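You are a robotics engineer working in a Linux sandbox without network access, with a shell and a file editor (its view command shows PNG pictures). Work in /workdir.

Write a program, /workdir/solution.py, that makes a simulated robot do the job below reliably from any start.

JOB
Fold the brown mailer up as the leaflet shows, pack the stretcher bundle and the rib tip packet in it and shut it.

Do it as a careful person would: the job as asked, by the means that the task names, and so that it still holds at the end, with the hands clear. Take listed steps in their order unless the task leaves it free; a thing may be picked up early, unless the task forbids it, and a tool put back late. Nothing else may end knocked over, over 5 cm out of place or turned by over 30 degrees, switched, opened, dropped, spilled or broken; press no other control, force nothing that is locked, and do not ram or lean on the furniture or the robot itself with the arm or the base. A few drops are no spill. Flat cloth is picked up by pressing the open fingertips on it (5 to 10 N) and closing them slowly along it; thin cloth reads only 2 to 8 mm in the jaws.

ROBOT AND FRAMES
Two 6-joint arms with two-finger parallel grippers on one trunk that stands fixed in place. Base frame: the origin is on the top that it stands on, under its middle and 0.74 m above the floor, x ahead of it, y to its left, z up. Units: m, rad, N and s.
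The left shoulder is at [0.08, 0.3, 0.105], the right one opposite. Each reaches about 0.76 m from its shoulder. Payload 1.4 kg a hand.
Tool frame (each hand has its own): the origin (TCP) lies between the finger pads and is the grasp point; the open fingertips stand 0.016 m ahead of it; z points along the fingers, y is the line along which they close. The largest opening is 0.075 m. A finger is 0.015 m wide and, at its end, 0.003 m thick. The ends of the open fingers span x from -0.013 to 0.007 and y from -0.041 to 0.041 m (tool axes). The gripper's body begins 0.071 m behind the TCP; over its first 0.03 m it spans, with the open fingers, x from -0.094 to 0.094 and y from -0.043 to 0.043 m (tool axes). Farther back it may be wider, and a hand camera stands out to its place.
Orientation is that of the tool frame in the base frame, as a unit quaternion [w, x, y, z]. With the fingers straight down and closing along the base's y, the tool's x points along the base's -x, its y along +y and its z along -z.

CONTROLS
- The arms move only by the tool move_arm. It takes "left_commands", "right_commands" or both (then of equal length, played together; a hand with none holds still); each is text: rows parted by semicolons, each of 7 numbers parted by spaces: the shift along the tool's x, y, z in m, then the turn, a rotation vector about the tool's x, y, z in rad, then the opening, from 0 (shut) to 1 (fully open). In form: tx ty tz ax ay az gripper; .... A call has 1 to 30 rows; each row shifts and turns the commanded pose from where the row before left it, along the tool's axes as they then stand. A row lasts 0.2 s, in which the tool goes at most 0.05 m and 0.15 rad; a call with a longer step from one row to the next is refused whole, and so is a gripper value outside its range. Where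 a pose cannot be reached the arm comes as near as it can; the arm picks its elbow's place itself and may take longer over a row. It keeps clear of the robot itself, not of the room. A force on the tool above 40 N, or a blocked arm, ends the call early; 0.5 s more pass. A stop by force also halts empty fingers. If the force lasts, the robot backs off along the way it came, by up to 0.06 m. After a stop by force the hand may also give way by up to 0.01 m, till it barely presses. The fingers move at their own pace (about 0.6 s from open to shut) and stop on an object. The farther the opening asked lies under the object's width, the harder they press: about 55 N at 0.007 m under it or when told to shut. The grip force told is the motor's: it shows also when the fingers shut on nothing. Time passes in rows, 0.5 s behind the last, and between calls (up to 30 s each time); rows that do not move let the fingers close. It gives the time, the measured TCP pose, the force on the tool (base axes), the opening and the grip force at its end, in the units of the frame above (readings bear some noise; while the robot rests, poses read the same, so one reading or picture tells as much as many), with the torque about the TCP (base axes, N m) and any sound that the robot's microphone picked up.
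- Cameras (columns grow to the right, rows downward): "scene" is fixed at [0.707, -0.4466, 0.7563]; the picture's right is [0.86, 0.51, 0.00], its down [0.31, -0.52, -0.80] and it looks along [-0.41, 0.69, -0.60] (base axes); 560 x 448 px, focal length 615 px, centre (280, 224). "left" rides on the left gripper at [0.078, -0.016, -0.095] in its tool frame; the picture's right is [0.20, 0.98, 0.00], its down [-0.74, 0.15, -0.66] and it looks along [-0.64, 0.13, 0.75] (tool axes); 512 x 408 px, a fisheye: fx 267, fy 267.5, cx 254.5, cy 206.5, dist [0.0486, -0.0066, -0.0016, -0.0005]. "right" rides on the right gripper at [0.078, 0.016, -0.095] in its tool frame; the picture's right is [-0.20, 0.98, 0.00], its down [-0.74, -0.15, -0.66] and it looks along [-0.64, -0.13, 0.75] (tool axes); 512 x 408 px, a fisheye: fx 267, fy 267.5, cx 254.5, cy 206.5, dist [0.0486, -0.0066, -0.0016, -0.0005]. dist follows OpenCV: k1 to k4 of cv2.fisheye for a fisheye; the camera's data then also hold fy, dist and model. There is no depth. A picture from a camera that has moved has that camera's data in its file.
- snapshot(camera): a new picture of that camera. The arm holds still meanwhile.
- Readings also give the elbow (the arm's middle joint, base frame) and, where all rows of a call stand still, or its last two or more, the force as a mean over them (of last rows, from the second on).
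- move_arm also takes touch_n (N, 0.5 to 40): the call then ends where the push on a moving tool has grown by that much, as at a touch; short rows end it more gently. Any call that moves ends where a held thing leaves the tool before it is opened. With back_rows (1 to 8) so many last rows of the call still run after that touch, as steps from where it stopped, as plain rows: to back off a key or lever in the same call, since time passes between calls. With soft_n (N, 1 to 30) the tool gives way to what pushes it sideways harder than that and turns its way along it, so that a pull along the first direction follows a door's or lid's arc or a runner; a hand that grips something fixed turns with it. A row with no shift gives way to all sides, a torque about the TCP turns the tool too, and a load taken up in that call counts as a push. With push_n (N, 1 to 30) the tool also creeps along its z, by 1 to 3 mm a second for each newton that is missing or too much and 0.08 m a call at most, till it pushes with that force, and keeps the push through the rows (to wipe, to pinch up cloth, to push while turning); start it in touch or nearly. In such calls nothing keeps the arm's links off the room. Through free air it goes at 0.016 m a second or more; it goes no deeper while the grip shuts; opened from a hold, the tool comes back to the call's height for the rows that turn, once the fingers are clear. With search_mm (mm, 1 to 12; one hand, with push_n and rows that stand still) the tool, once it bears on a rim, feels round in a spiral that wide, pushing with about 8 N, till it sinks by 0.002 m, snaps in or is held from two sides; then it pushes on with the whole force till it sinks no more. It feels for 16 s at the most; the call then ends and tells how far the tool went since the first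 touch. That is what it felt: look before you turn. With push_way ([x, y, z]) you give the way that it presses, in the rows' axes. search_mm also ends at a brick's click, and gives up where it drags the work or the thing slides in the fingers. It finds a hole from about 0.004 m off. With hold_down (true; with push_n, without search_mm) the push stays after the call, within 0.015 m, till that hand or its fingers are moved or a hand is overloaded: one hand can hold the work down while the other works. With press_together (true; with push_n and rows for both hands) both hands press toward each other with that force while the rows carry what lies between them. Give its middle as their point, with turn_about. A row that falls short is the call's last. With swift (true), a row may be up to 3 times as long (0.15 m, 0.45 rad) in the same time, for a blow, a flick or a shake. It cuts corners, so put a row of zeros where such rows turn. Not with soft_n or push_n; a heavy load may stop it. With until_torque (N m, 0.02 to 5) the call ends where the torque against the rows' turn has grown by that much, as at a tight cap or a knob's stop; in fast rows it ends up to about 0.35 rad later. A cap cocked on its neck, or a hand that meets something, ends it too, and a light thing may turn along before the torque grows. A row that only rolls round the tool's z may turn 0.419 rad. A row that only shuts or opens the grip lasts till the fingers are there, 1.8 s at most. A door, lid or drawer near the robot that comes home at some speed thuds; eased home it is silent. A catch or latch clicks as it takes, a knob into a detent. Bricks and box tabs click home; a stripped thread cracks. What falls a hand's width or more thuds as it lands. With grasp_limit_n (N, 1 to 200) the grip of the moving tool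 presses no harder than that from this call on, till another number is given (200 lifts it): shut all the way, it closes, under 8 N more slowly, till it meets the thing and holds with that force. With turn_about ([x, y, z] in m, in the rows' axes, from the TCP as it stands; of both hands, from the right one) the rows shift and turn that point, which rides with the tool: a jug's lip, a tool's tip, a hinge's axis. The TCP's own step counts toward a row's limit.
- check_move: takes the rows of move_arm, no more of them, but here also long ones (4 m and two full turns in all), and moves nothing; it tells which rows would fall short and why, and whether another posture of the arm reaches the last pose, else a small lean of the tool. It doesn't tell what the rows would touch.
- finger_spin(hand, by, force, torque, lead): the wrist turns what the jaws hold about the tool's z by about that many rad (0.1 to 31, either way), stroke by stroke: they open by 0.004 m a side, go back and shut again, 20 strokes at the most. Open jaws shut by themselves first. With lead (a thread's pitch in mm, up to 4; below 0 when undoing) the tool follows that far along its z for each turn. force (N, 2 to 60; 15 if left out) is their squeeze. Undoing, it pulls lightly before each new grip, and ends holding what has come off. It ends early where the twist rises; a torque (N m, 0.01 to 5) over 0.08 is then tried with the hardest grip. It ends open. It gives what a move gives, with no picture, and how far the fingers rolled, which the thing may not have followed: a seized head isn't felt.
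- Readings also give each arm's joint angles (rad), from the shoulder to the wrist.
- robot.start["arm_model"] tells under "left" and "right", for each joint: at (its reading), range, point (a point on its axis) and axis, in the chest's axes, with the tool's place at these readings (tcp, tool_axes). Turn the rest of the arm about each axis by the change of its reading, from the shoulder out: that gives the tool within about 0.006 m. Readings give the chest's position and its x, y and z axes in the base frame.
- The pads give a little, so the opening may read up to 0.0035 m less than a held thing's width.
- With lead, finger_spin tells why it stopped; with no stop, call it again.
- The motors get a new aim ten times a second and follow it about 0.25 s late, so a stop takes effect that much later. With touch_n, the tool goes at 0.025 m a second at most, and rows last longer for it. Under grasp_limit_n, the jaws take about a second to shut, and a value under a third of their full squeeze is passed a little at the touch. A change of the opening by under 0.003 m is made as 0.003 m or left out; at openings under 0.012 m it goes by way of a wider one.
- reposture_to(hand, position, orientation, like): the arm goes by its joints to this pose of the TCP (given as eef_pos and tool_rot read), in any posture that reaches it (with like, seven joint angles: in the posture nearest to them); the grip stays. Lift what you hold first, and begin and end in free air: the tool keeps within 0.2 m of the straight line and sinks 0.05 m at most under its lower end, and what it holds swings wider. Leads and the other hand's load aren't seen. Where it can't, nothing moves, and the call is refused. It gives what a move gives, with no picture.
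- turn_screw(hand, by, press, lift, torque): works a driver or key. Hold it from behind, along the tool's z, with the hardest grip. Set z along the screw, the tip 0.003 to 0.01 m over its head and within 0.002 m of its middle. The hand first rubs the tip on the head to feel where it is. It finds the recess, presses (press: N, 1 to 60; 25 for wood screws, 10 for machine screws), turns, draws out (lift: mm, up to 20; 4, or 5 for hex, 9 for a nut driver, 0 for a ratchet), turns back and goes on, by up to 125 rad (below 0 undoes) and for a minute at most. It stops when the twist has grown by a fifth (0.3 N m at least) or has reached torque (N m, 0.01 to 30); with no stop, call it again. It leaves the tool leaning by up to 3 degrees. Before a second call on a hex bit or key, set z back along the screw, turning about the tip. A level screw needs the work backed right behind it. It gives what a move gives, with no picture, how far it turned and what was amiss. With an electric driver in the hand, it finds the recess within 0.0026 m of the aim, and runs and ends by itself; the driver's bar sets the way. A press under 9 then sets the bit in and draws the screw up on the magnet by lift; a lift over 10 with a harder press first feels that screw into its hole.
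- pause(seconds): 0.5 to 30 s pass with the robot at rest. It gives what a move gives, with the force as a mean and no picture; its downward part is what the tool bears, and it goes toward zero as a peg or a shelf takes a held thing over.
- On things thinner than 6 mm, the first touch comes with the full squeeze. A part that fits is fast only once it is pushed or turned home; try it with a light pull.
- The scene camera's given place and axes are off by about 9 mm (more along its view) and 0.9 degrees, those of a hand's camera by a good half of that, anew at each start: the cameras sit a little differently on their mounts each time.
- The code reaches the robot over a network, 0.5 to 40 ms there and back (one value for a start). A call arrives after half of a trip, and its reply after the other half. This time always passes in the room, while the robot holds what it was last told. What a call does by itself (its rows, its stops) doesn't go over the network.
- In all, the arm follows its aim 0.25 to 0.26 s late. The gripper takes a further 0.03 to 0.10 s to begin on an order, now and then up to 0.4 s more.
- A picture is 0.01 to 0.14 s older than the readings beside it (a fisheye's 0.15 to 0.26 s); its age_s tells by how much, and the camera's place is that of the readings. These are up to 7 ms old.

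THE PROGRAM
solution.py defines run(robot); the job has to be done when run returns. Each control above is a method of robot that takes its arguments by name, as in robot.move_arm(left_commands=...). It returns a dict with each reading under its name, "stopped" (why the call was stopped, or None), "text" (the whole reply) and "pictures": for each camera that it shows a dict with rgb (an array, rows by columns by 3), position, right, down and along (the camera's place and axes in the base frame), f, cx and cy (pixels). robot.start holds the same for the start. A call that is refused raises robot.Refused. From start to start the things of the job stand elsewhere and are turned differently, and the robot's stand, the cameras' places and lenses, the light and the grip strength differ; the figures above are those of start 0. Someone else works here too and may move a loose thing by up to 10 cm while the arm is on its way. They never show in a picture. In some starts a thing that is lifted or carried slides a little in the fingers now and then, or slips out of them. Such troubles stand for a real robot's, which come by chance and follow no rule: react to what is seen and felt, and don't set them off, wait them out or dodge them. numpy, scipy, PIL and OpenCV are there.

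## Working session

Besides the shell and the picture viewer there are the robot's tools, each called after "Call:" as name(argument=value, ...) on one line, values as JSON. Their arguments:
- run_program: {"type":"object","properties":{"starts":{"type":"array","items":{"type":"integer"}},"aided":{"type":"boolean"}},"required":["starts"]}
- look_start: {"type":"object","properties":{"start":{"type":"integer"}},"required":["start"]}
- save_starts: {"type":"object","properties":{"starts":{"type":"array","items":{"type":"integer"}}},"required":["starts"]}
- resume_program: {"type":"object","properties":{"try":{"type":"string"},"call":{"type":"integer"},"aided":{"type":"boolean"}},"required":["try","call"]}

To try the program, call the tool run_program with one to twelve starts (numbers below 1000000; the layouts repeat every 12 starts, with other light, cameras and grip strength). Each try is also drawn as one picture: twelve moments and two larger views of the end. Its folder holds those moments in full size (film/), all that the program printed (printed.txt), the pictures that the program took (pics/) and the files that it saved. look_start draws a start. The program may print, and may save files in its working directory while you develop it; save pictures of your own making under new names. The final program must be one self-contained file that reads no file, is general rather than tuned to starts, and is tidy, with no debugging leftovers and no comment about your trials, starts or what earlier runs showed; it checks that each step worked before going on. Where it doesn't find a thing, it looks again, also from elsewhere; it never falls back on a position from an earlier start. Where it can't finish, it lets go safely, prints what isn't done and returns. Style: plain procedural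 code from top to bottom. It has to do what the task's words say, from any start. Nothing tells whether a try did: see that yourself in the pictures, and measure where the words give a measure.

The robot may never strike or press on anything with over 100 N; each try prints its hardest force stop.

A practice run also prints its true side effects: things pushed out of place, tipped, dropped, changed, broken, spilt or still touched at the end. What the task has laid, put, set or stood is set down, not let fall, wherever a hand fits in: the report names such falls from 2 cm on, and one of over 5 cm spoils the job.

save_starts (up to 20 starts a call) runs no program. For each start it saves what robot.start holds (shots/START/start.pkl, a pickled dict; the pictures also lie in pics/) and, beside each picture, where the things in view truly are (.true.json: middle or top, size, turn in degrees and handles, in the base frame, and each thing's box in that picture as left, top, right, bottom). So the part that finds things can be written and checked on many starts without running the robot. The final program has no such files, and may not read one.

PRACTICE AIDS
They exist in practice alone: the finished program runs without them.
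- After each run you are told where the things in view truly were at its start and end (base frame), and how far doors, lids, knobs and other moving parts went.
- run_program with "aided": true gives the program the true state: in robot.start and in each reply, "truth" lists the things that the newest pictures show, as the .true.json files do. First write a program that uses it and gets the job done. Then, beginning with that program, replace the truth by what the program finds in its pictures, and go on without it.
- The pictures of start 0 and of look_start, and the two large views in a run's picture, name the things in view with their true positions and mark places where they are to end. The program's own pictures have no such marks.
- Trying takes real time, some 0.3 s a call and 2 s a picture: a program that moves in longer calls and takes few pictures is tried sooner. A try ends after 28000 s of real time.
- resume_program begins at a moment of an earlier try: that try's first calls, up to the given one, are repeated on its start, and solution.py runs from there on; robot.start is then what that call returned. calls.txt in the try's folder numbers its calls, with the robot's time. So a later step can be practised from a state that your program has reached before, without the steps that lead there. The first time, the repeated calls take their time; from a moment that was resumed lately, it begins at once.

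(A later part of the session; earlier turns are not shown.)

```bash
cd /workdir; for k in 24 25 26 27 28 29 30 31 32 33 34 35; do echo "$k $(head -2 runs/073_start$k/log.txt | tr '\n' ' ' | cut -c1-170)"; done; for k in 27 33 35; do echo START $k; sed -n '/3 the right flap done/,$p' runs/073_start$k/log.txt | grep -v '^   place' | awk '/before pinch/{n++} n>=1' | awk '{print} /did not click/{exit}' | tail -17 | sed 's/box [-0-9,]* th [-0-9]*//' | cut -c1-130; done
```

```text
24    est err mm [-7.6  5.6  0. ] deg [0.  0.  1.8] edge 0.413 right [[-1.6, -0.1, 1.0, 1.1, 0.0, -1.7], [1.3, -0.3, 1.0, -2.0, -1.0, 1.0]] 
25    est err mm [-5.2 -0.7  0. ] deg [0. 0. 0.] edge 0.298 left [[0.6, 1.1, -0.5, 0.9, 1.5, -2.6], [0.4, -0.1, 0.8, 0.4, 0.5, -2.6]] 
26    est err mm [-13.7   6.2   0. ] deg [0.  0.  1.9] edge 0.358 right [[-1.7, -0.0, 1.5, 2.4, 0.3, -1.6], [2.7, 0.2, 0.4, -2.0, 0.0, -3.1]] 
27    est err mm [-8.2 -0.   0. ] deg [0.  0.  1.1] edge 0.353 right [[-0.9, -0.2, 1.2, 0.7, -1.1, -0.5], [0.7, 0.6, 0.7, -0.5, 0.3, -1.6]] 
28    est err mm [-10.4   0.9   0. ] deg [0.  0.  0.7] edge 0.348 right [[-0.9, 0.0, 1.0, 1.7, -0.1, 1.3], [0.5, 0.6, 0.6, 1.1, 0.3, -0.7]] 
29    est err mm [-10.8   3.7   0. ] deg [0.  0.  0.1] edge 0.298 right [[-0.2, 0.1, 1.5, 1.3, 0.7, -2.7], [0.2, 0.8, 0.8, 1.0, -1.6, -2.3]] 
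30    est err mm [-1.7 -1.6  0. ] deg [ 0.   0.  -0.4] edge 0.358 right [[1.2, -0.5, 1.3, -1.9, 0.6, -1.1], [-0.6, 0.8, 0.3, 1.3, 0.8, -1.0]] 
31    est err mm [-14.2  -1.3   0. ] deg [0.  0.  0.7] edge 0.343 right [[-0.8, 0.3, 1.1, 2.6, 0.5, 1.7], [1.4, 0.2, 0.5, 1.1, 1.8, -1.0]] 
32    est err mm [-10.    2.9   0. ] deg [0.  0.  1.6] edge 0.4 right [[-2.3, 0.2, 0.9, 2.2, -0.9, 1.5], [3.4, 0.3, -0.2, -2.3, 3.0, -3.5]] 
33    est err mm [-17.8   3.1   0. ] deg [0.  0.  1.5] edge 0.39 right [[-0.5, 0.1, 1.5, 3.0, 2.6, 1.0], [2.0, 0.9, 0.6, 1.2, 2.1, -1.0]] 
34    est err mm [ 9.4 -2.2  0. ] deg [0. 0. 0.] edge 0.365 left [[-0.9, 1.1, -0.7, -1.5, -1.9, 0.4], [0.5, 0.1, 0.5, -3.1, 1.2, -4.0]] 
35    est err mm [-3.3 -0.3  0. ] deg [0.  0.  0.3] edge 0.355 right [[0.3, 0.1, 0.5, 0.2, 1.9, 2.4], [1.0, -0.2, 0.8, -1.4, 0.6, -0.5]] 
START 27
   179 S 214/244 m0.01 moved 2 err [ 4 -1  0] 1.3 Lfe+12
   181 R 172/194 m0.03 moved 2 err [2 1 0] 1.6 Lfe+12 dq [-0.1 -0.2 -0.3 -0.6 -0.6  0.1]
182 over  |Row=89 Rwt=35 | r tip [   5 -102   80] err [ 3 -2  3] 1deg w61.9
183 astride  |Lbe=-2 Rbe=90 Row=90 Rwt=99 Riw=38 | r tip [  3 -81  36] err [0 4 9] 2deg w35.3
184 follow [0. 0. 0.]  | | r tip [  3 -81  36] err [0 4 9] 2deg w35.3
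  ! 185 stopped stopped in row 1 (right hand): the held thing left the tool; the commanded pose is now the measured one
186 follow [-0.7  0.4 -3.6]  |Rfe=90 Riw=60 | r tip [  2 -88  33] err [0 3 7] 2deg w21.1
187 follow [-1.   0.6 -6.7]  |Rwt=92 Riw=69 | r tip [  3 -89  33] err [0 6 6] 2deg w18.5
188 squeezed  | | r tip [  3 -89  33] err [0 6 6] 2deg w18.5
190 rubbed  |fw=88 Rwt=96 Riw=66 | r tip [  2 -92  26] err [-1  3 -1] 1deg w19.3
192 eased  |Rwt=91 Riw=71 | r tip [  3 -90  32] err [0 6 5] 2deg w18.2
193 opened  |fw=84 Riw=67 | r tip [  4 -89  30] err [1 7 3] 2deg w22.7
196 touch  |Rfe=94 Rbe=88 Row=54 Rwt=71 Riw=45 | r tip [  9 -86  68] err [1 2 7] 1deg w0.0
197 press  |Rfe=102 Rbe=91 Row=58 Rwt=58 Riw=59 | r tip [  9 -83  64] err [1 6 2] 2deg w0.0
198 press  |Rfe=103 Rbe=94 Rwt=55 Riw=63 | r tip [  9 -84  62] err [ 1  4 -1] 1deg w0.0
199 press  |Rbe=97 | r tip [  9 -84  58] err [ 1  5 -5] 1deg w0.0
Trouble with the right side wall: the side wall did not click home.
START 33
195 square  | | l tip [-56 117  33] err [-2  2 -2] 1deg w2.0
   196 S 319/356 m0.01 moved 3 err [3 2 0] 1.3 Lfe+13 Rwt-40 Riw-108
   198 R 192/213 m0.06 moved 2 err [1 1 0] 1.2 Lfe+13 Rwt-40 Riw-108 dq [-0.  -0.  -0.1 -0.5 -0.3  0. ]
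199 over  | | r tip [  5 -98  80] err [3 2 3] 1deg w61.7
200 astride  |fw=84 | r tip [  5 -85  30] err [2 1 3] 0deg w34.7
201 follow [0. 0. 0.]  | | r tip [  5 -85  30] err [2 1 3] 0deg w34.7
202 follow [-0.5  0.5 -1.4]  |fw=81 Riw=93 | r tip [  4 -91  27] err [1 1 1] 0deg w22.0
203 follow [-0.8  0.7 -2. ]  |Riw=111 | r tip [  3 -96  28] err [0 0 1] 0deg w8.5
204 squeezed  | | r tip [  3 -96  28] err [0 0 1] 0deg w8.5
206 rubbed  | | r tip [  5 -99  23] err [ 2 -3 -4] 1deg w9.0
208 eased  |Riw=109 | r tip [  3 -96  28] err [0 0 1] 0deg w10.6
209 opened  |Riw=101 | r tip [  4 -96  28] err [1 0 1] 1deg w22.7
212 touch  |Rfe=86 Rbe=88 Row=51 Rwt=54 Riw=63 | r tip [  8 -95  67] err [0 1 6] 1deg w0.0
213 press  |fw=83 Rfe=110 Row=61 Rwt=50 Riw=66 | r tip [  8 -85  62] err [ 0 11 -1] 3deg w0.0
214 press  |fw=87 Rfe=129 Row=67 Riw=65 | r tip [  8 -79  59] err [ 0 17 -4] 4deg w0.0
215 press  |fw=89 Rfe=136 Row=69 Rwt=53 | r tip [  8 -77  55] err [ 0 18 -8] 4deg w0.0
Trouble with the right side wall: the side wall did not click home.
START 35
180 square  |bw=87 | l tip [-56 118  32] err [-2  3 -3] 2deg w2.2
   181 S 381/442 m0.01 moved 6 err [ 1  1 -2] 0.4 Lfe+13
   183 R 168/208 m0.02 moved 6 err [ 1  7 -2] 0.9 Lfe+13 dq [-0.2 -0.2 -0.2 -0.5 -0.1 -0.1]
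184 over  |Rbe=90 Row=90 Rwt=38 Riw=5 | r tip [   2 -101   80] err [1 0 3] 0deg w61.9
185 astride  |Rwt=100 Riw=38 | r tip [  0 -87  38] err [-3 -2 11] 2deg w35.3
186 follow [0. 0. 0.]  | | r tip [  0 -88  37] err [-3 -2 10] 2deg w35.0
187 follow [-0.1  1.  -4.1]  |fw=87 Rwt=94 Riw=67 | r tip [  0 -94  31] err [-2 -2  5] 1deg w22.1
188 follow [ 0.1  1.5 -6.2]  |Rwt=75 Riw=94 | r tip [  1 -96  32] err [-2 -1  4] 1deg w15.1
189 squeezed  |Rbe=92 Riw=96 | r tip [  1 -97  32] err [-2 -1  4] 1deg w14.6
191 rubbed  |Rwt=74 | r tip [   1 -100   25] err [-2 -4 -2] 1deg w14.8
193 eased  |Riw=99 | r tip [  1 -98  31] err [-1 -2  4] 1deg w14.0
194 opened  |fw=84 Rfe=89 Rbe=89 Row=89 Rwt=76 Riw=87 | r tip [  5 -96  28] err [2 0 1] 1deg w23.0
197 touch  |Rfe=91 Row=52 Rwt=59 Riw=59 | r tip [  6 -95  70] err [-2  3  9] 1deg w0.0
198 press  |Rfe=106 Rbe=92 Row=58 Rwt=49 Riw=69 | r tip [  6 -88  66] err [-2  9  3] 2deg w0.0
199 press  |Rbe=94 Rwt=46 Riw=72 | r tip [  6 -89  64] err [-2  8  1] 2deg w0.0
200 press  |Rfe=109 Rbe=96 | r tip [  6 -89  60] err [-2  9 -3] 2deg w0.0
Trouble with the right side wall: the side wall did not click home.
```

```bash
cd /workdir; ls; ls src dev; wc -l src/*
```

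```text
__pycache__
dev
pics
runs
shots
solution.py
src
start0
dev:
L.py
N.py
aid.py
body.py
calib.pkl
dbg.py
dry.py
e1.py
e10.py
e11.py
e2.py
e3.py
e4.py
e5.py
e6.py
e7.py
e8.py
e9.py
geo.py
geo2.py
hinge.py
lib0.py
mk
mk.sh
mont.py
probe_rows.pkl
r2.py
r3.py
r4.py
r5.py
r6.py
r7.py
r8.py
rect.py
replay.py
s1.py
s2.py
s3.py
s4.py
src_070
t1.py
t2.py
t3.py
t4.py
t5.py
t6.py
t7.py
tab.py
tr.py
u1.py
u10.py
u11.py
u12.py
u13.py
u14.py
u15.py
u16.py
u2.py
u3.py
u4.py
u5.py
u6.py
u7.py
u8.py
u9.py
v1.py
v10.py
v2.py
v3.py
v4.py
v5.py
v6.py
v7.py
v8.py
v9.py
vis0.py
vis1.py
w1.py
w10.py
w11.py
w12.py
w2.py
w3.py
w4.py
w5.py
w6.py
w7.py
w8.py
w9.py
x0.py
x1.py
x2.py
y1.py
y2.py
y3.py

src:
10_arm.py
20_box.py
30_see.py
40_start.py
50_walls.py
60_sides.py
70_goods.py
80_lid.py
85_steps.py
  374 src/10_arm.py
  111 src/20_box.py
  326 src/30_see.py
  117 src/40_start.py
  216 src/50_walls.py
  220 src/60_sides.py
  174 src/70_goods.py
  140 src/80_lid.py
   58 src/85_steps.py
 1736 total
```

```bash
cd /workdir; cat src/10_arm.py src/20_box.py
```

```text
"""Fold the mailer, pack the two goods in it and shut it."""
import itertools
import re
from collections import namedtuple
from types import SimpleNamespace

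import cv2
import numpy as np
from scipy.optimize import least_squares
from scipy.spatial.distance import cdist
from scipy.spatial.transform import Rotation

rad, deg = np.radians, np.degrees
SIDE = {'left': 1, 'right': -1}
OTHER = {'left': 'right', 'right': 'left'}
X, Y, Z = np.eye(3)
ZERO = np.zeros(3)
G = SimpleNamespace()       # what the program knows about the robot and the room


class Failed(Exception):
    """A step did not work."""


# ---------------------------------------------------------------- geometry

def V(*values):
    return np.array(values, float)


def unit(v):
    return v / (np.linalg.norm(v, axis=-1, keepdims=True) + 1e-12)


def sind(a):
    return np.sin(rad(a))


def cosd(a):
    return np.cos(rad(a))


def Rx(a):
    c, s = np.cos(a), np.sin(a)
    return np.array([[1, 0, 0], [0, c, -s], [0, s, c]])


def Ry(a):
    c, s = np.cos(a), np.sin(a)
    return np.array([[c, 0, s], [0, 1, 0], [-s, 0, c]])


def Rz(a):
    c, s = np.cos(a), np.sin(a)
    return np.array([[c, -s, 0], [s, c, 0], [0, 0, 1]])


def heading_of(R):
    return deg(np.arctan2(R[1, 0], R[0, 0]))


def turn_of(R):
    return Rotation.from_matrix(R).as_rotvec()


def turned(v):
    return Rotation.from_rotvec(v).as_matrix()


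def frame(z, y):
    """Tool axes with the fingers along z, closing as nearly along y as they can."""
    z = unit(z)
    y = unit(y - z * (y @ z))
    return np.column_stack([np.cross(y, z), y, z])


def downward(heading, lean=0, toward=None):
    """Fingers down, the camera's side facing away from `heading`; the tips lean `toward` a heading (degrees)."""
    toward = heading if toward is None else toward
    return turned(rad(lean) * V(sind(toward), -cosd(toward), 0)) @ Rz(rad(heading)) @ Ry(np.pi)


# ---------------------------------------------------------------- the arms

JOINT_LOW = V(-2.583, -1.536, 0.48, -1.536, 0.035, -2.059)
JOINT_HIGH = V(3.019, 2.059, 3.054, 1.536, 3.107, 2.059)
STIFFNESS = V(80, 80, 80, 10, 11, 10)       # N m / rad
UPPER_ARM, FOREARM, WRIST, HAND = 0.264, V(-0.06, 0, 0.245), 0.074, V(0.044, 0, 0.1663)
TIP = V(0.002, 0, 0.015)                    # the shut fingers' end, in the tool frame


def foot(h):
    return V(0.06, 0.3 * SIDE[h], 0.105)


def links(h, q):
    """Each joint's point and axis, and the tool's pose."""
    s = SIDE[h]
    R1 = Rz(-s * q[0])
    R2 = R1 @ Ry(q[1])
    R3 = R2 @ Ry(q[2])
    R4 = R3 @ Ry(q[3])
    R5 = R4 @ Rx(-s * (q[4] - np.pi / 2))
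    R6 = R5 @ Rz(-s * q[5])
    p2 = foot(h) + 0.02 * R1[:, 0]
    p3 = p2 + UPPER_ARM * R2[:, 2]
    p4 = p3 + R3 @ FOREARM
    p5 = p4 + WRIST * R4[:, 2]
    axes = [-s * Z, R2[:, 1], R2[:, 1], R2[:, 1], -s * R4[:, 0], -s * R6[:, 2]]
    return np.array([foot(h), p2, p3, p4, p5, p5]), np.array(axes), p5 + R6 @ HAND, R6


def fk(h, q):
    return links(h, q)[2:]


def ik(h, p, R):
    """The joint angles for a tool pose."""
    s = SIDE[h]
    d = p - R @ HAND - foot(h)
    yaw = np.arctan2(d[1], d[0])
    M = Rz(-yaw) @ R
    pitch = np.arctan2(M[0, 2], M[2, 2]) % (2 * np.pi)
    M = Ry(-pitch) @ M
    side = np.arctan2(-M[1, 2], M[2, 2])
    M = Rx(-side) @ M
    r, z = np.hypot(d[0], d[1]) - 0.02 - WRIST * np.sin(pitch), d[2] - WRIST * np.cos(pitch)
    fore = np.linalg.norm(FOREARM)
    stretch = (r * r + z * z - UPPER_ARM ** 2 - fore ** 2) / (2 * UPPER_ARM * fore)
    bend = np.arccos(np.clip(stretch, -1, 1))
    q2 = np.arctan2(r, z) - np.arctan2(fore * np.sin(bend), UPPER_ARM + fore * np.cos(bend))
    q3 = bend + np.arctan2(-FOREARM[0], FOREARM[2])
    return V(-s * yaw, q2, q3, pitch - q2 - q3, np.pi / 2 - s * side, -s * np.arctan2(M[1, 0], M[0, 0]))


def balls(h, q):
    """The arm as a set of balls: middle and radius."""
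    points, axes, p, R = links(h, q)
    elbow, wrist = points[2], points[3]
    found = [[*(elbow + (wrist - elbow) * t), 0.05] for t in (0, 0.25, 0.5, 0.75)]
    found += [[*wrist, 0.042], [*(points[4] + 0.068 * SIDE[h] * axes[4]), 0.043]]
    for x, z, radius in ((-44, -170, 40), (-44, -125, 36), (-70, -85, 46), (-20, -85, 46), (84, -105, 22),
                         (35, -110, 15), (-25, -45, 32), (-3, -5, 18)):
        found.append([*(p + R @ V(x, 0, z) / 1000), radius / 1000])
    return np.array(found)


def room(h, aim):
    """How much room an arm has at an aim, in m: to its joints' limits, the trunk and both arms' feet."""
    q = orders(h, aim)
    body = balls(h, q)[4:]
    posts = np.array([(0, 0, 0.045), (*foot(h)[:2], 0.095), (*foot(OTHER[h])[:2], 0.05)])
    gaps = np.linalg.norm(body[:, None, :2] - posts[:, :2], axis=-1) - body[:, 3:] - posts[:, 2]
    gaps[0, 1] = 1          # the wrist can't get at its own foot
    return min((q - JOINT_LOW).min() / 4, (JOINT_HIGH - q).min() / 4, gaps.min())


def apart(left, right):
    """The gap between the two arms at their aims."""
    a, b = (balls(h, ik(h, aim.p, aim.R)) for h, aim in zip(SIDE, (left, right)))
    return (np.linalg.norm(a[:, None, :3] - b[:, :3], axis=-1) - a[:, 3:] - b[:, 3]).min()


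def read_pose(h):
    w, x, y, z = G.reply[h + '_tool_rot']
    return np.array(G.reply[h + '_eef_pos']), Rotation.from_quat([x, y, z, w]).as_matrix()


def read_joints(h):
    return ik(h, *read_pose(h))


def tool(h):
    """Where the tool truly is: the joints' readings are off by G.offset."""
    return fk(h, read_joints(h) + G.offset[h])


def width(h):
    return G.reply[h + '_width']


# A true tool pose, the opening (None: as it is), and the force and torque that the tool is to exert there.
Aim = namedtuple('Aim', 'p R grip force torque', defaults=(None, ZERO, ZERO))


def orders(h, aim):
    """The joint readings to ask for, such that the soft arm stands at the aim under its load."""
    q = ik(h, aim.p, aim.R)
    points, axes, _, _ = links(h, q)
    load = (axes * (np.cross(aim.p - points, aim.force) + aim.torque)).sum(1)
    return q + load / STIFFNESS - G.offset[h]


def set_offset(h, offset):
    """Take other joint offsets for an arm that stands in free air."""
    G.offset[h] = offset
    G.aim[h] = Aim(*fk(h, ik(h, *G.command[h]) + offset))


def between(a, b, t):
    def mix(u, v):
        return u + (v - u) * t
    return Aim(mix(a.p, b.p), a.R @ turned(t * turn_of(a.R.T @ b.R)), b.grip,
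               mix(a.force, b.force), mix(a.torque, b.torque))


def rows_needed(a, b, step):
    """How many rows take pose a to pose b, at `step` m or 3 * `step` rad a row."""
    far = max(np.linalg.norm(b[0] - a[0]), np.linalg.norm(turn_of(a[1].T @ b[1])) / 3)
    return max(1, int(np.ceil(far / step)))


def play(tracks, **options):
    """Send each hand's list of aims as rows. Returns False where a touch ended them early."""
    plan = []
    now = dict(G.command)
    for number, aims in enumerate(zip(*tracks.values())):
        poses = {h: fk(h, orders(h, aim)) for h, aim in zip(tracks, aims)}
        n = max(rows_needed(now[h], poses[h], 0.047) for h in tracks)
        plan += [(number, {h: between(Aim(*now[h]), Aim(*poses[h], aim.grip), (i + 1) / n) for h, aim in zip(tracks, aims)})
                 for i in range(n)]
        now.update(poses)
    while plan:
        part, plan, rows = plan[:30], plan[30:], {h: [] for h in tracks}
        for _, row in part:
            for h, aim in row.items():
                p, R = G.command[h]
                G.command[h] = aim.p, aim.R
                G.grip[h] = G.grip[h] if aim.grip is None else aim.grip
                values = [*R.T @ (aim.p - p), *turn_of(R.T @ aim.R), G.grip[h]]
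                rows[h].append(' '.join('%.6f' % v for v in values))
        G.reply = G.robot.move_arm(**{h + '_commands': ';'.join(rows[h]) for h in rows}, **options)
        G.heard += str(G.reply.get('heard', ''))
        trouble = G.reply['stopped'] or next((v for k, v in G.reply.items() if 'reach' in k), None)
        if trouble:
            # A stop takes the arms' pressure off: their commands are then their readings.
            slack = [h for h in SIDE if h in tracks or np.linalg.norm(G.reply[h + '_contact_force']) < 2]
            G.command.update({h: read_pose(h) for h in slack})
            if 'left the tool' in trouble:
                G.heard += 'slip'
                row = re.search(r'row (\d+)', trouble)
                number = part[min(int(row[1]), len(part)) - 1 if row else -1][0]
                rest = {h: aims[number:] for h, aims in tracks.items()}
                count = min(len(aims) for aims in rest.values())
                return play({h: rest.get(h, [G.aim[h]] * count) for h in slack}, **options)
            G.aim.update({h: Aim(*tool(h)) for h in slack})
            if 'touch_n' in options and G.reply['stopped']:
                return False
            raise Failed('a move ended early: %s' % trouble)
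    for h in tracks:
        G.aim[h] = tracks[h][-1]._replace(grip=None)
    return True


def move(step=0.04, options={}, **ways):
    """Take one hand or both along straight lines through their aims (equally many for both)."""
    tracks = {h: [] for h in ways}
    last = dict(G.aim)
    for aims in zip(*ways.values()):
        n = max(rows_needed(last[h], aim, step) for h, aim in zip(ways, aims))
        for h, aim in zip(ways, aims):
            tracks[h] += [between(last[h], aim, (i + 1) / n) for i in range(n)]
            last[h] = aim
    return play(tracks, **options)


def go(h, *aims, step=0.04, **options):
    return move(step, options, **{h: aims})


def follow(h, aims, enough=None, limit=7.0):
    """Go through aims on the mailer, pushing harder where this soft arm, or the one that holds it, gives way.

    Ends as soon as the tool's pose is `enough`, and tells whether it came so far."""
    held, extra = tool(OTHER[h])[0], ZERO
    for aim in aims:
        go(h, aim._replace(force=aim.force + extra), step=0.01)
        st('follow %s' % extra.round(1), h)
        p, R = tool(h)
        p = p - (tool(OTHER[h])[0] - held)
        if enough and enough(p, R):
            return True
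        points, axes, _, _ = links(h, ik(h, aim.p, aim.R))
        levers = np.cross(axes, aim.p - points)
        extra = extra + 0.8 * np.linalg.solve(levers.T / STIFFNESS @ levers, aim.p - p)
        extra *= limit / max(limit, np.linalg.norm(extra))
    return False


FINGER_BALLS = np.array([(1, 1, 11, 6), (-3, 2, 0, 10), (-10, 4, -17, 16), (-8, 9, -40, 16), (-36, 9, -42, 18),
                         (-8, 11, -62, 16), (-42, 11, -62, 16), (-76, 11, -60, 19)]) / 1000
BODY_BALLS = np.array([(x, y, -86, 23) for x in (-76, -43, -10) for y in (-24, 24)] + [(84, 16, -105, 21), (84, -16, -105, 21),
                      (55, 0, -108, 16), (25, 0, -112, 14), (-44, 0, -125, 34), (-44, 0, -165, 36)]) / 1000


def fine_balls(h, q, opening, load=0.0):
    """The arm as smaller balls; what it holds stands out by `load` on either side."""
    fingers = FINGER_BALLS + opening * V(0, 0.0375, 0, 0)
    held = np.linspace((-load, 0, 0.01, 0.025), (load, 0, 0.01, 0.025), 7 * (load > 0))
    hand, (p, R) = np.vstack([fingers, fingers * [1, -1, 1, 1], BODY_BALLS, held]), fk(h, q)
    return np.vstack([balls(h, q)[:6], np.column_stack([p + hand[:, :3] @ R.T, hand[:, 3]])])


def clearance(h, q, opening, obstacles, load=0.0):
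    """How far an arm is from the table and from some balls."""
    arm = fine_balls(h, q, opening, load)
    gaps = cdist(arm[:, :3], obstacles[:, :3]) - arm[:, 3:] - obstacles[:, 3]
    return min(gaps.min(), (arm[:, 2] - arm[:, 3] + (arm[:, 0] - arm[:, 3] > G.edge)).min())


def route(h, aim, load):
    """Joint angles on a way to an aim that stays clear of the mailer, the goods and the other arm."""
    start, end, other = (ik(g, a.p, a.R) for g, a in ((h, G.aim[h]), (h, aim), (OTHER[h], G.aim[OTHER[h]])))
    obstacles = np.vstack([things_in_the_way(), balls(OTHER[h], other)])
    opening = G.grip[h] if aim.grip is None else aim.grip

    def free(q):
        return V(clearance(h, q, opening, obstacles, load), room(h, Aim(*fk(h, q))))

    ends, random, best = (free(start), free(end)), np.random.default_rng(0), (-9, None)
    for spread in np.linspace(0, 0.6, 600):
        shares, noise = np.sort(random.uniform(0.1, 0.9, (2, 1)), 0), random.normal(size=6) + random.normal(size=(2, 6)) / 2
        corners = [start, *(start + (end - start) * shares + spread * noise * V(0.5, 0.7, 0.7, 1, 0.6, 0.6)), end]
        way = [q for a, b in zip(corners, corners[1:]) for q in np.linspace(a, b, 2 + int(np.abs(b - a).max() / 0.05))[1:]]
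        worst = 9
        for k in random.permutation(len(way)):
            needed = np.minimum(*(gap + 0.05 * np.abs(way[k] - q).max() for gap, q in zip(ends, (start, end))))
            worst = min(worst, (free(way[k]) - np.minimum(needed, 0.025)).min())
            if worst < best[0]:
                break
        best = max(best, (worst, way), key=lambda found: found[0])
        if best[0] > -0.003:
            break
    if best[0] < -0.004: print('   tight route', h, round(1000 * best[0]), (1000 * np.array(ends)).round().tolist())
    return best[1][::-2][::-1]


def swing(h, aim, load=0.0):
    """Go through free air by the joints, which avoids their limits on the way."""
    set_offset(h, G.calibrated[h])
    play({h: [Aim(*fk(h, q), aim.grip) for q in route(h, aim, load)]})


def set_grip(h, opening, **options):
    play({h: [G.aim[h]._replace(grip=opening)]}, **options)


def shifted(aim, by):
    return aim._replace(p=aim.p + by)


def backed(aim, distance):
    """The aim drawn back along its fingers."""
    return shifted(aim, -distance * aim.R[:, 2])


def anchor(h, aim):
    """Go to an aim in free air in a way that also tells exactly what the arm's command is."""
    p, R = fk(h, orders(h, aim))
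    x, y, z, w = Rotation.from_matrix(R).as_quat().tolist()
    G.reply = G.robot.reposture_to(hand=h, position=p.tolist(), orientation=[w, x, y, z])
    G.command[h], G.aim[h] = (p, R), aim._replace(grip=None)


def for_hand(h, p, R):
    """Poses are written for the right hand; the left one takes their mirror image."""
    M = np.diag([1.0, -SIDE[h], 1.0])
    return M @ p, M @ R @ M


def parked(h):
    return Aim(*for_hand(h, V(0.24, -0.52, 0.13), downward(-45)))


# ---------------------------------------------------------------- the mailer's shape
# Its frame: the origin under the middle of the bottom, x toward the front wall, z up. Sizes in mm.

CARD = 0.003
Panel = namedtuple('Panel', 'parent point axis outline')


def cut_panels():
    ear = [(55.5, 97.3), (114, 97.3), (114, 100), (111.5, 126), (96, 145.3), (59, 145.3), (55.5, 141)]
    notch = [(116.5 - 11 * cosd(a), 11 * sind(a)) for a in range(-90, 91, 30)]
    tuck = [(-222, 86.5), (-262, 86.5), (-271, 84), (-277.5, 77.5), (-280, 68.5)]
    inner = [(50, 170.7), (50, 231), (36, 231), (36, 234), (18, 234), (18, 231)]
    wing = [(-218, 89.4), (-120, 89.4), (-123, 108), (-132, 125), (-146, 138), (-164, 145), (-198, 145)]

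    def oblong(x0, x1, y0, y1):
        return [(x0, y0), (x1, y0), (x1, y1), (x0, y1)]

    def mirrored(outline, x, y):
        return [(x * a, y * b) for a, b in outline[::x * y]]

    cuts = {'bottom': (None, (0, 0), Z, oblong(-54, 54, -100.7, 100.7)),
            'front': ('bottom', (54, 0), -Y, [(54, 97.3), (54, -97.3), (116.5, -97.3)] + notch + [(116.5, 97.3)]),
            'back': ('bottom', (-54, 0), Y, oblong(-117, -54, -97.3, 97.3)),
            'lid': ('back', (-117, 0), Y, oblong(-222, -117, -89.4, 89.4)),
            'tuck': ('lid', (-222, 0), Y, tuck + mirrored(tuck, 1, -1))}
    for h, s in SIDE.items():
        for name, parent, y, outline in (('front ear', 'front', 97.3, ear),
                                         ('back ear', 'back', 97.3, mirrored(ear, -1, 1)),
                                         ('outer', 'bottom', 100.7, oblong(-54, 54, 100.7, 163.7)),
                                         ('top', h + ' outer', 163.7, oblong(-50, 50, 163.7, 170.7)),
                                         ('inner', h + ' top', 170.7, inner + mirrored(inner, -1, 1)),
                                         ('wing', 'lid', 89.4, wing)):
            cuts[h + ' ' + name] = (parent, (0, s * y), s * X, mirrored(outline, 1, s))
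    return {name: Panel(parent, V(*point, 500 * CARD) / 1000, axis, np.array(outline) / 1000)
            for name, (parent, point, axis, outline) in cuts.items()}


PANELS = cut_panels()


def panel_poses(box, folds):
    """Each panel's turn and shift out of the flat blank's frame, for a box pose and fold angles in degrees."""
    poses = {}
    for name, panel in PANELS.items():
        p, R = poses.get(panel.parent, box)
        fold = turned(panel.axis * rad(folds.get(name, 0)))
        poses[name] = p + R @ (panel.point - fold @ panel.point), R @ fold
    return poses


def inside(outline, points):
    a, b = outline[:, None], np.roll(outline, -1, 0)[:, None]
    x, y = points[:, 0], points[:, 1]
    cross = a[..., 0] + (y - a[..., 1]) * (b[..., 0] - a[..., 0]) / (b[..., 1] - a[..., 1] + 1e-12)
    return (((a[..., 1] > y) != (b[..., 1] > y)) & (x < cross)).sum(0) % 2 == 1


def rim_points(step=0.004):
    """Points along every panel's rim: the panel's number, the place and the way outward."""
    found = []
    for k, panel in enumerate(PANELS.values()):
        for a, b in zip(panel.outline, np.roll(panel.outline, -1, 0)):
            n, (u, v) = max(1, int(np.linalg.norm(b - a) / step)), unit(b - a)
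            found += [(k, [*(a + (b - a) * (i + 0.5) / n), CARD / 2], [v, -u, 0]) for i in range(n)]
    return [np.array(column) for column in zip(*found)]


RIM_PANEL, RIM_POINT, RIM_OUT = rim_points()


def first_hit(poses, eye, rays):
    """The number of the panel that each ray meets first (-1: none), and how far away."""
    nearest, which = np.full(len(rays), 9.0), np.full(len(rays), -1)
    for k, (name, (p, R)) in enumerate(poses.items()):
        o, d = (eye - p) @ R, rays @ R
        s = (CARD / 2 - o[2]) / np.where(np.abs(d[:, 2]) < 1e-9, 1e-9, d[:, 2])
        hit = (s > 0) & (s < nearest) & inside(PANELS[name].outline, o[:2] + s[:, None] * d[:, :2])
        nearest[hit], which[hit] = s[hit], k
    return which, nearest


def things_in_the_way():
    """Balls that cover the mailer, the board and the goods that still lie on it."""
    found = [G.board]
    if G.box:
        for name, (p, R) in panel_poses(G.box, G.folds).items():
            outline = PANELS[name].outline
            x, y = (np.linspace(a + 0.003, b - 0.003, 2 + int((b - a) / 0.015)) for a, b in zip(outline.min(0), outline.max(0)))
            grid = np.stack(np.meshgrid(x, y, CARD / 2), -1).reshape(-1, 3)
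            grid = grid[inside(outline, grid)]
            found.append(np.column_stack([p + grid @ R.T, np.full(len(grid), 0.005)]))
    for name, pose in G.goods.items():
        if pose:
            (c, B), size = pose, GOODS[name].size
            found.append([(*(c + t * size[0] * B[:, 0]), 0.6 * size[1]) for t in np.linspace(-0.45, 0.45, 7)])
    return np.vstack(found)


def placed(h, x, y, heading):
    """A pose of the mailer on the table, written for work with the right hand."""
    return for_hand(h, V(x, y, 0), Rz(rad(heading)))


def on_box(h, point, R, grip=None, force=ZERO, torque=ZERO, tip=ZERO, box=None):
    """The aim that puts the tool's point `tip` at a point (mm) of the mailer's frame, written for the right hand."""
    p, B = G.box if box is None else box
    M = np.diag([1.0, -SIDE[h], 1.0])
    point, R = for_hand(h, np.asarray(point, float) / 1000 - R @ tip, R)
    return Aim(p + B @ point, B @ R, grip, B @ M @ force, -SIDE[h] * B @ M @ torque)
```

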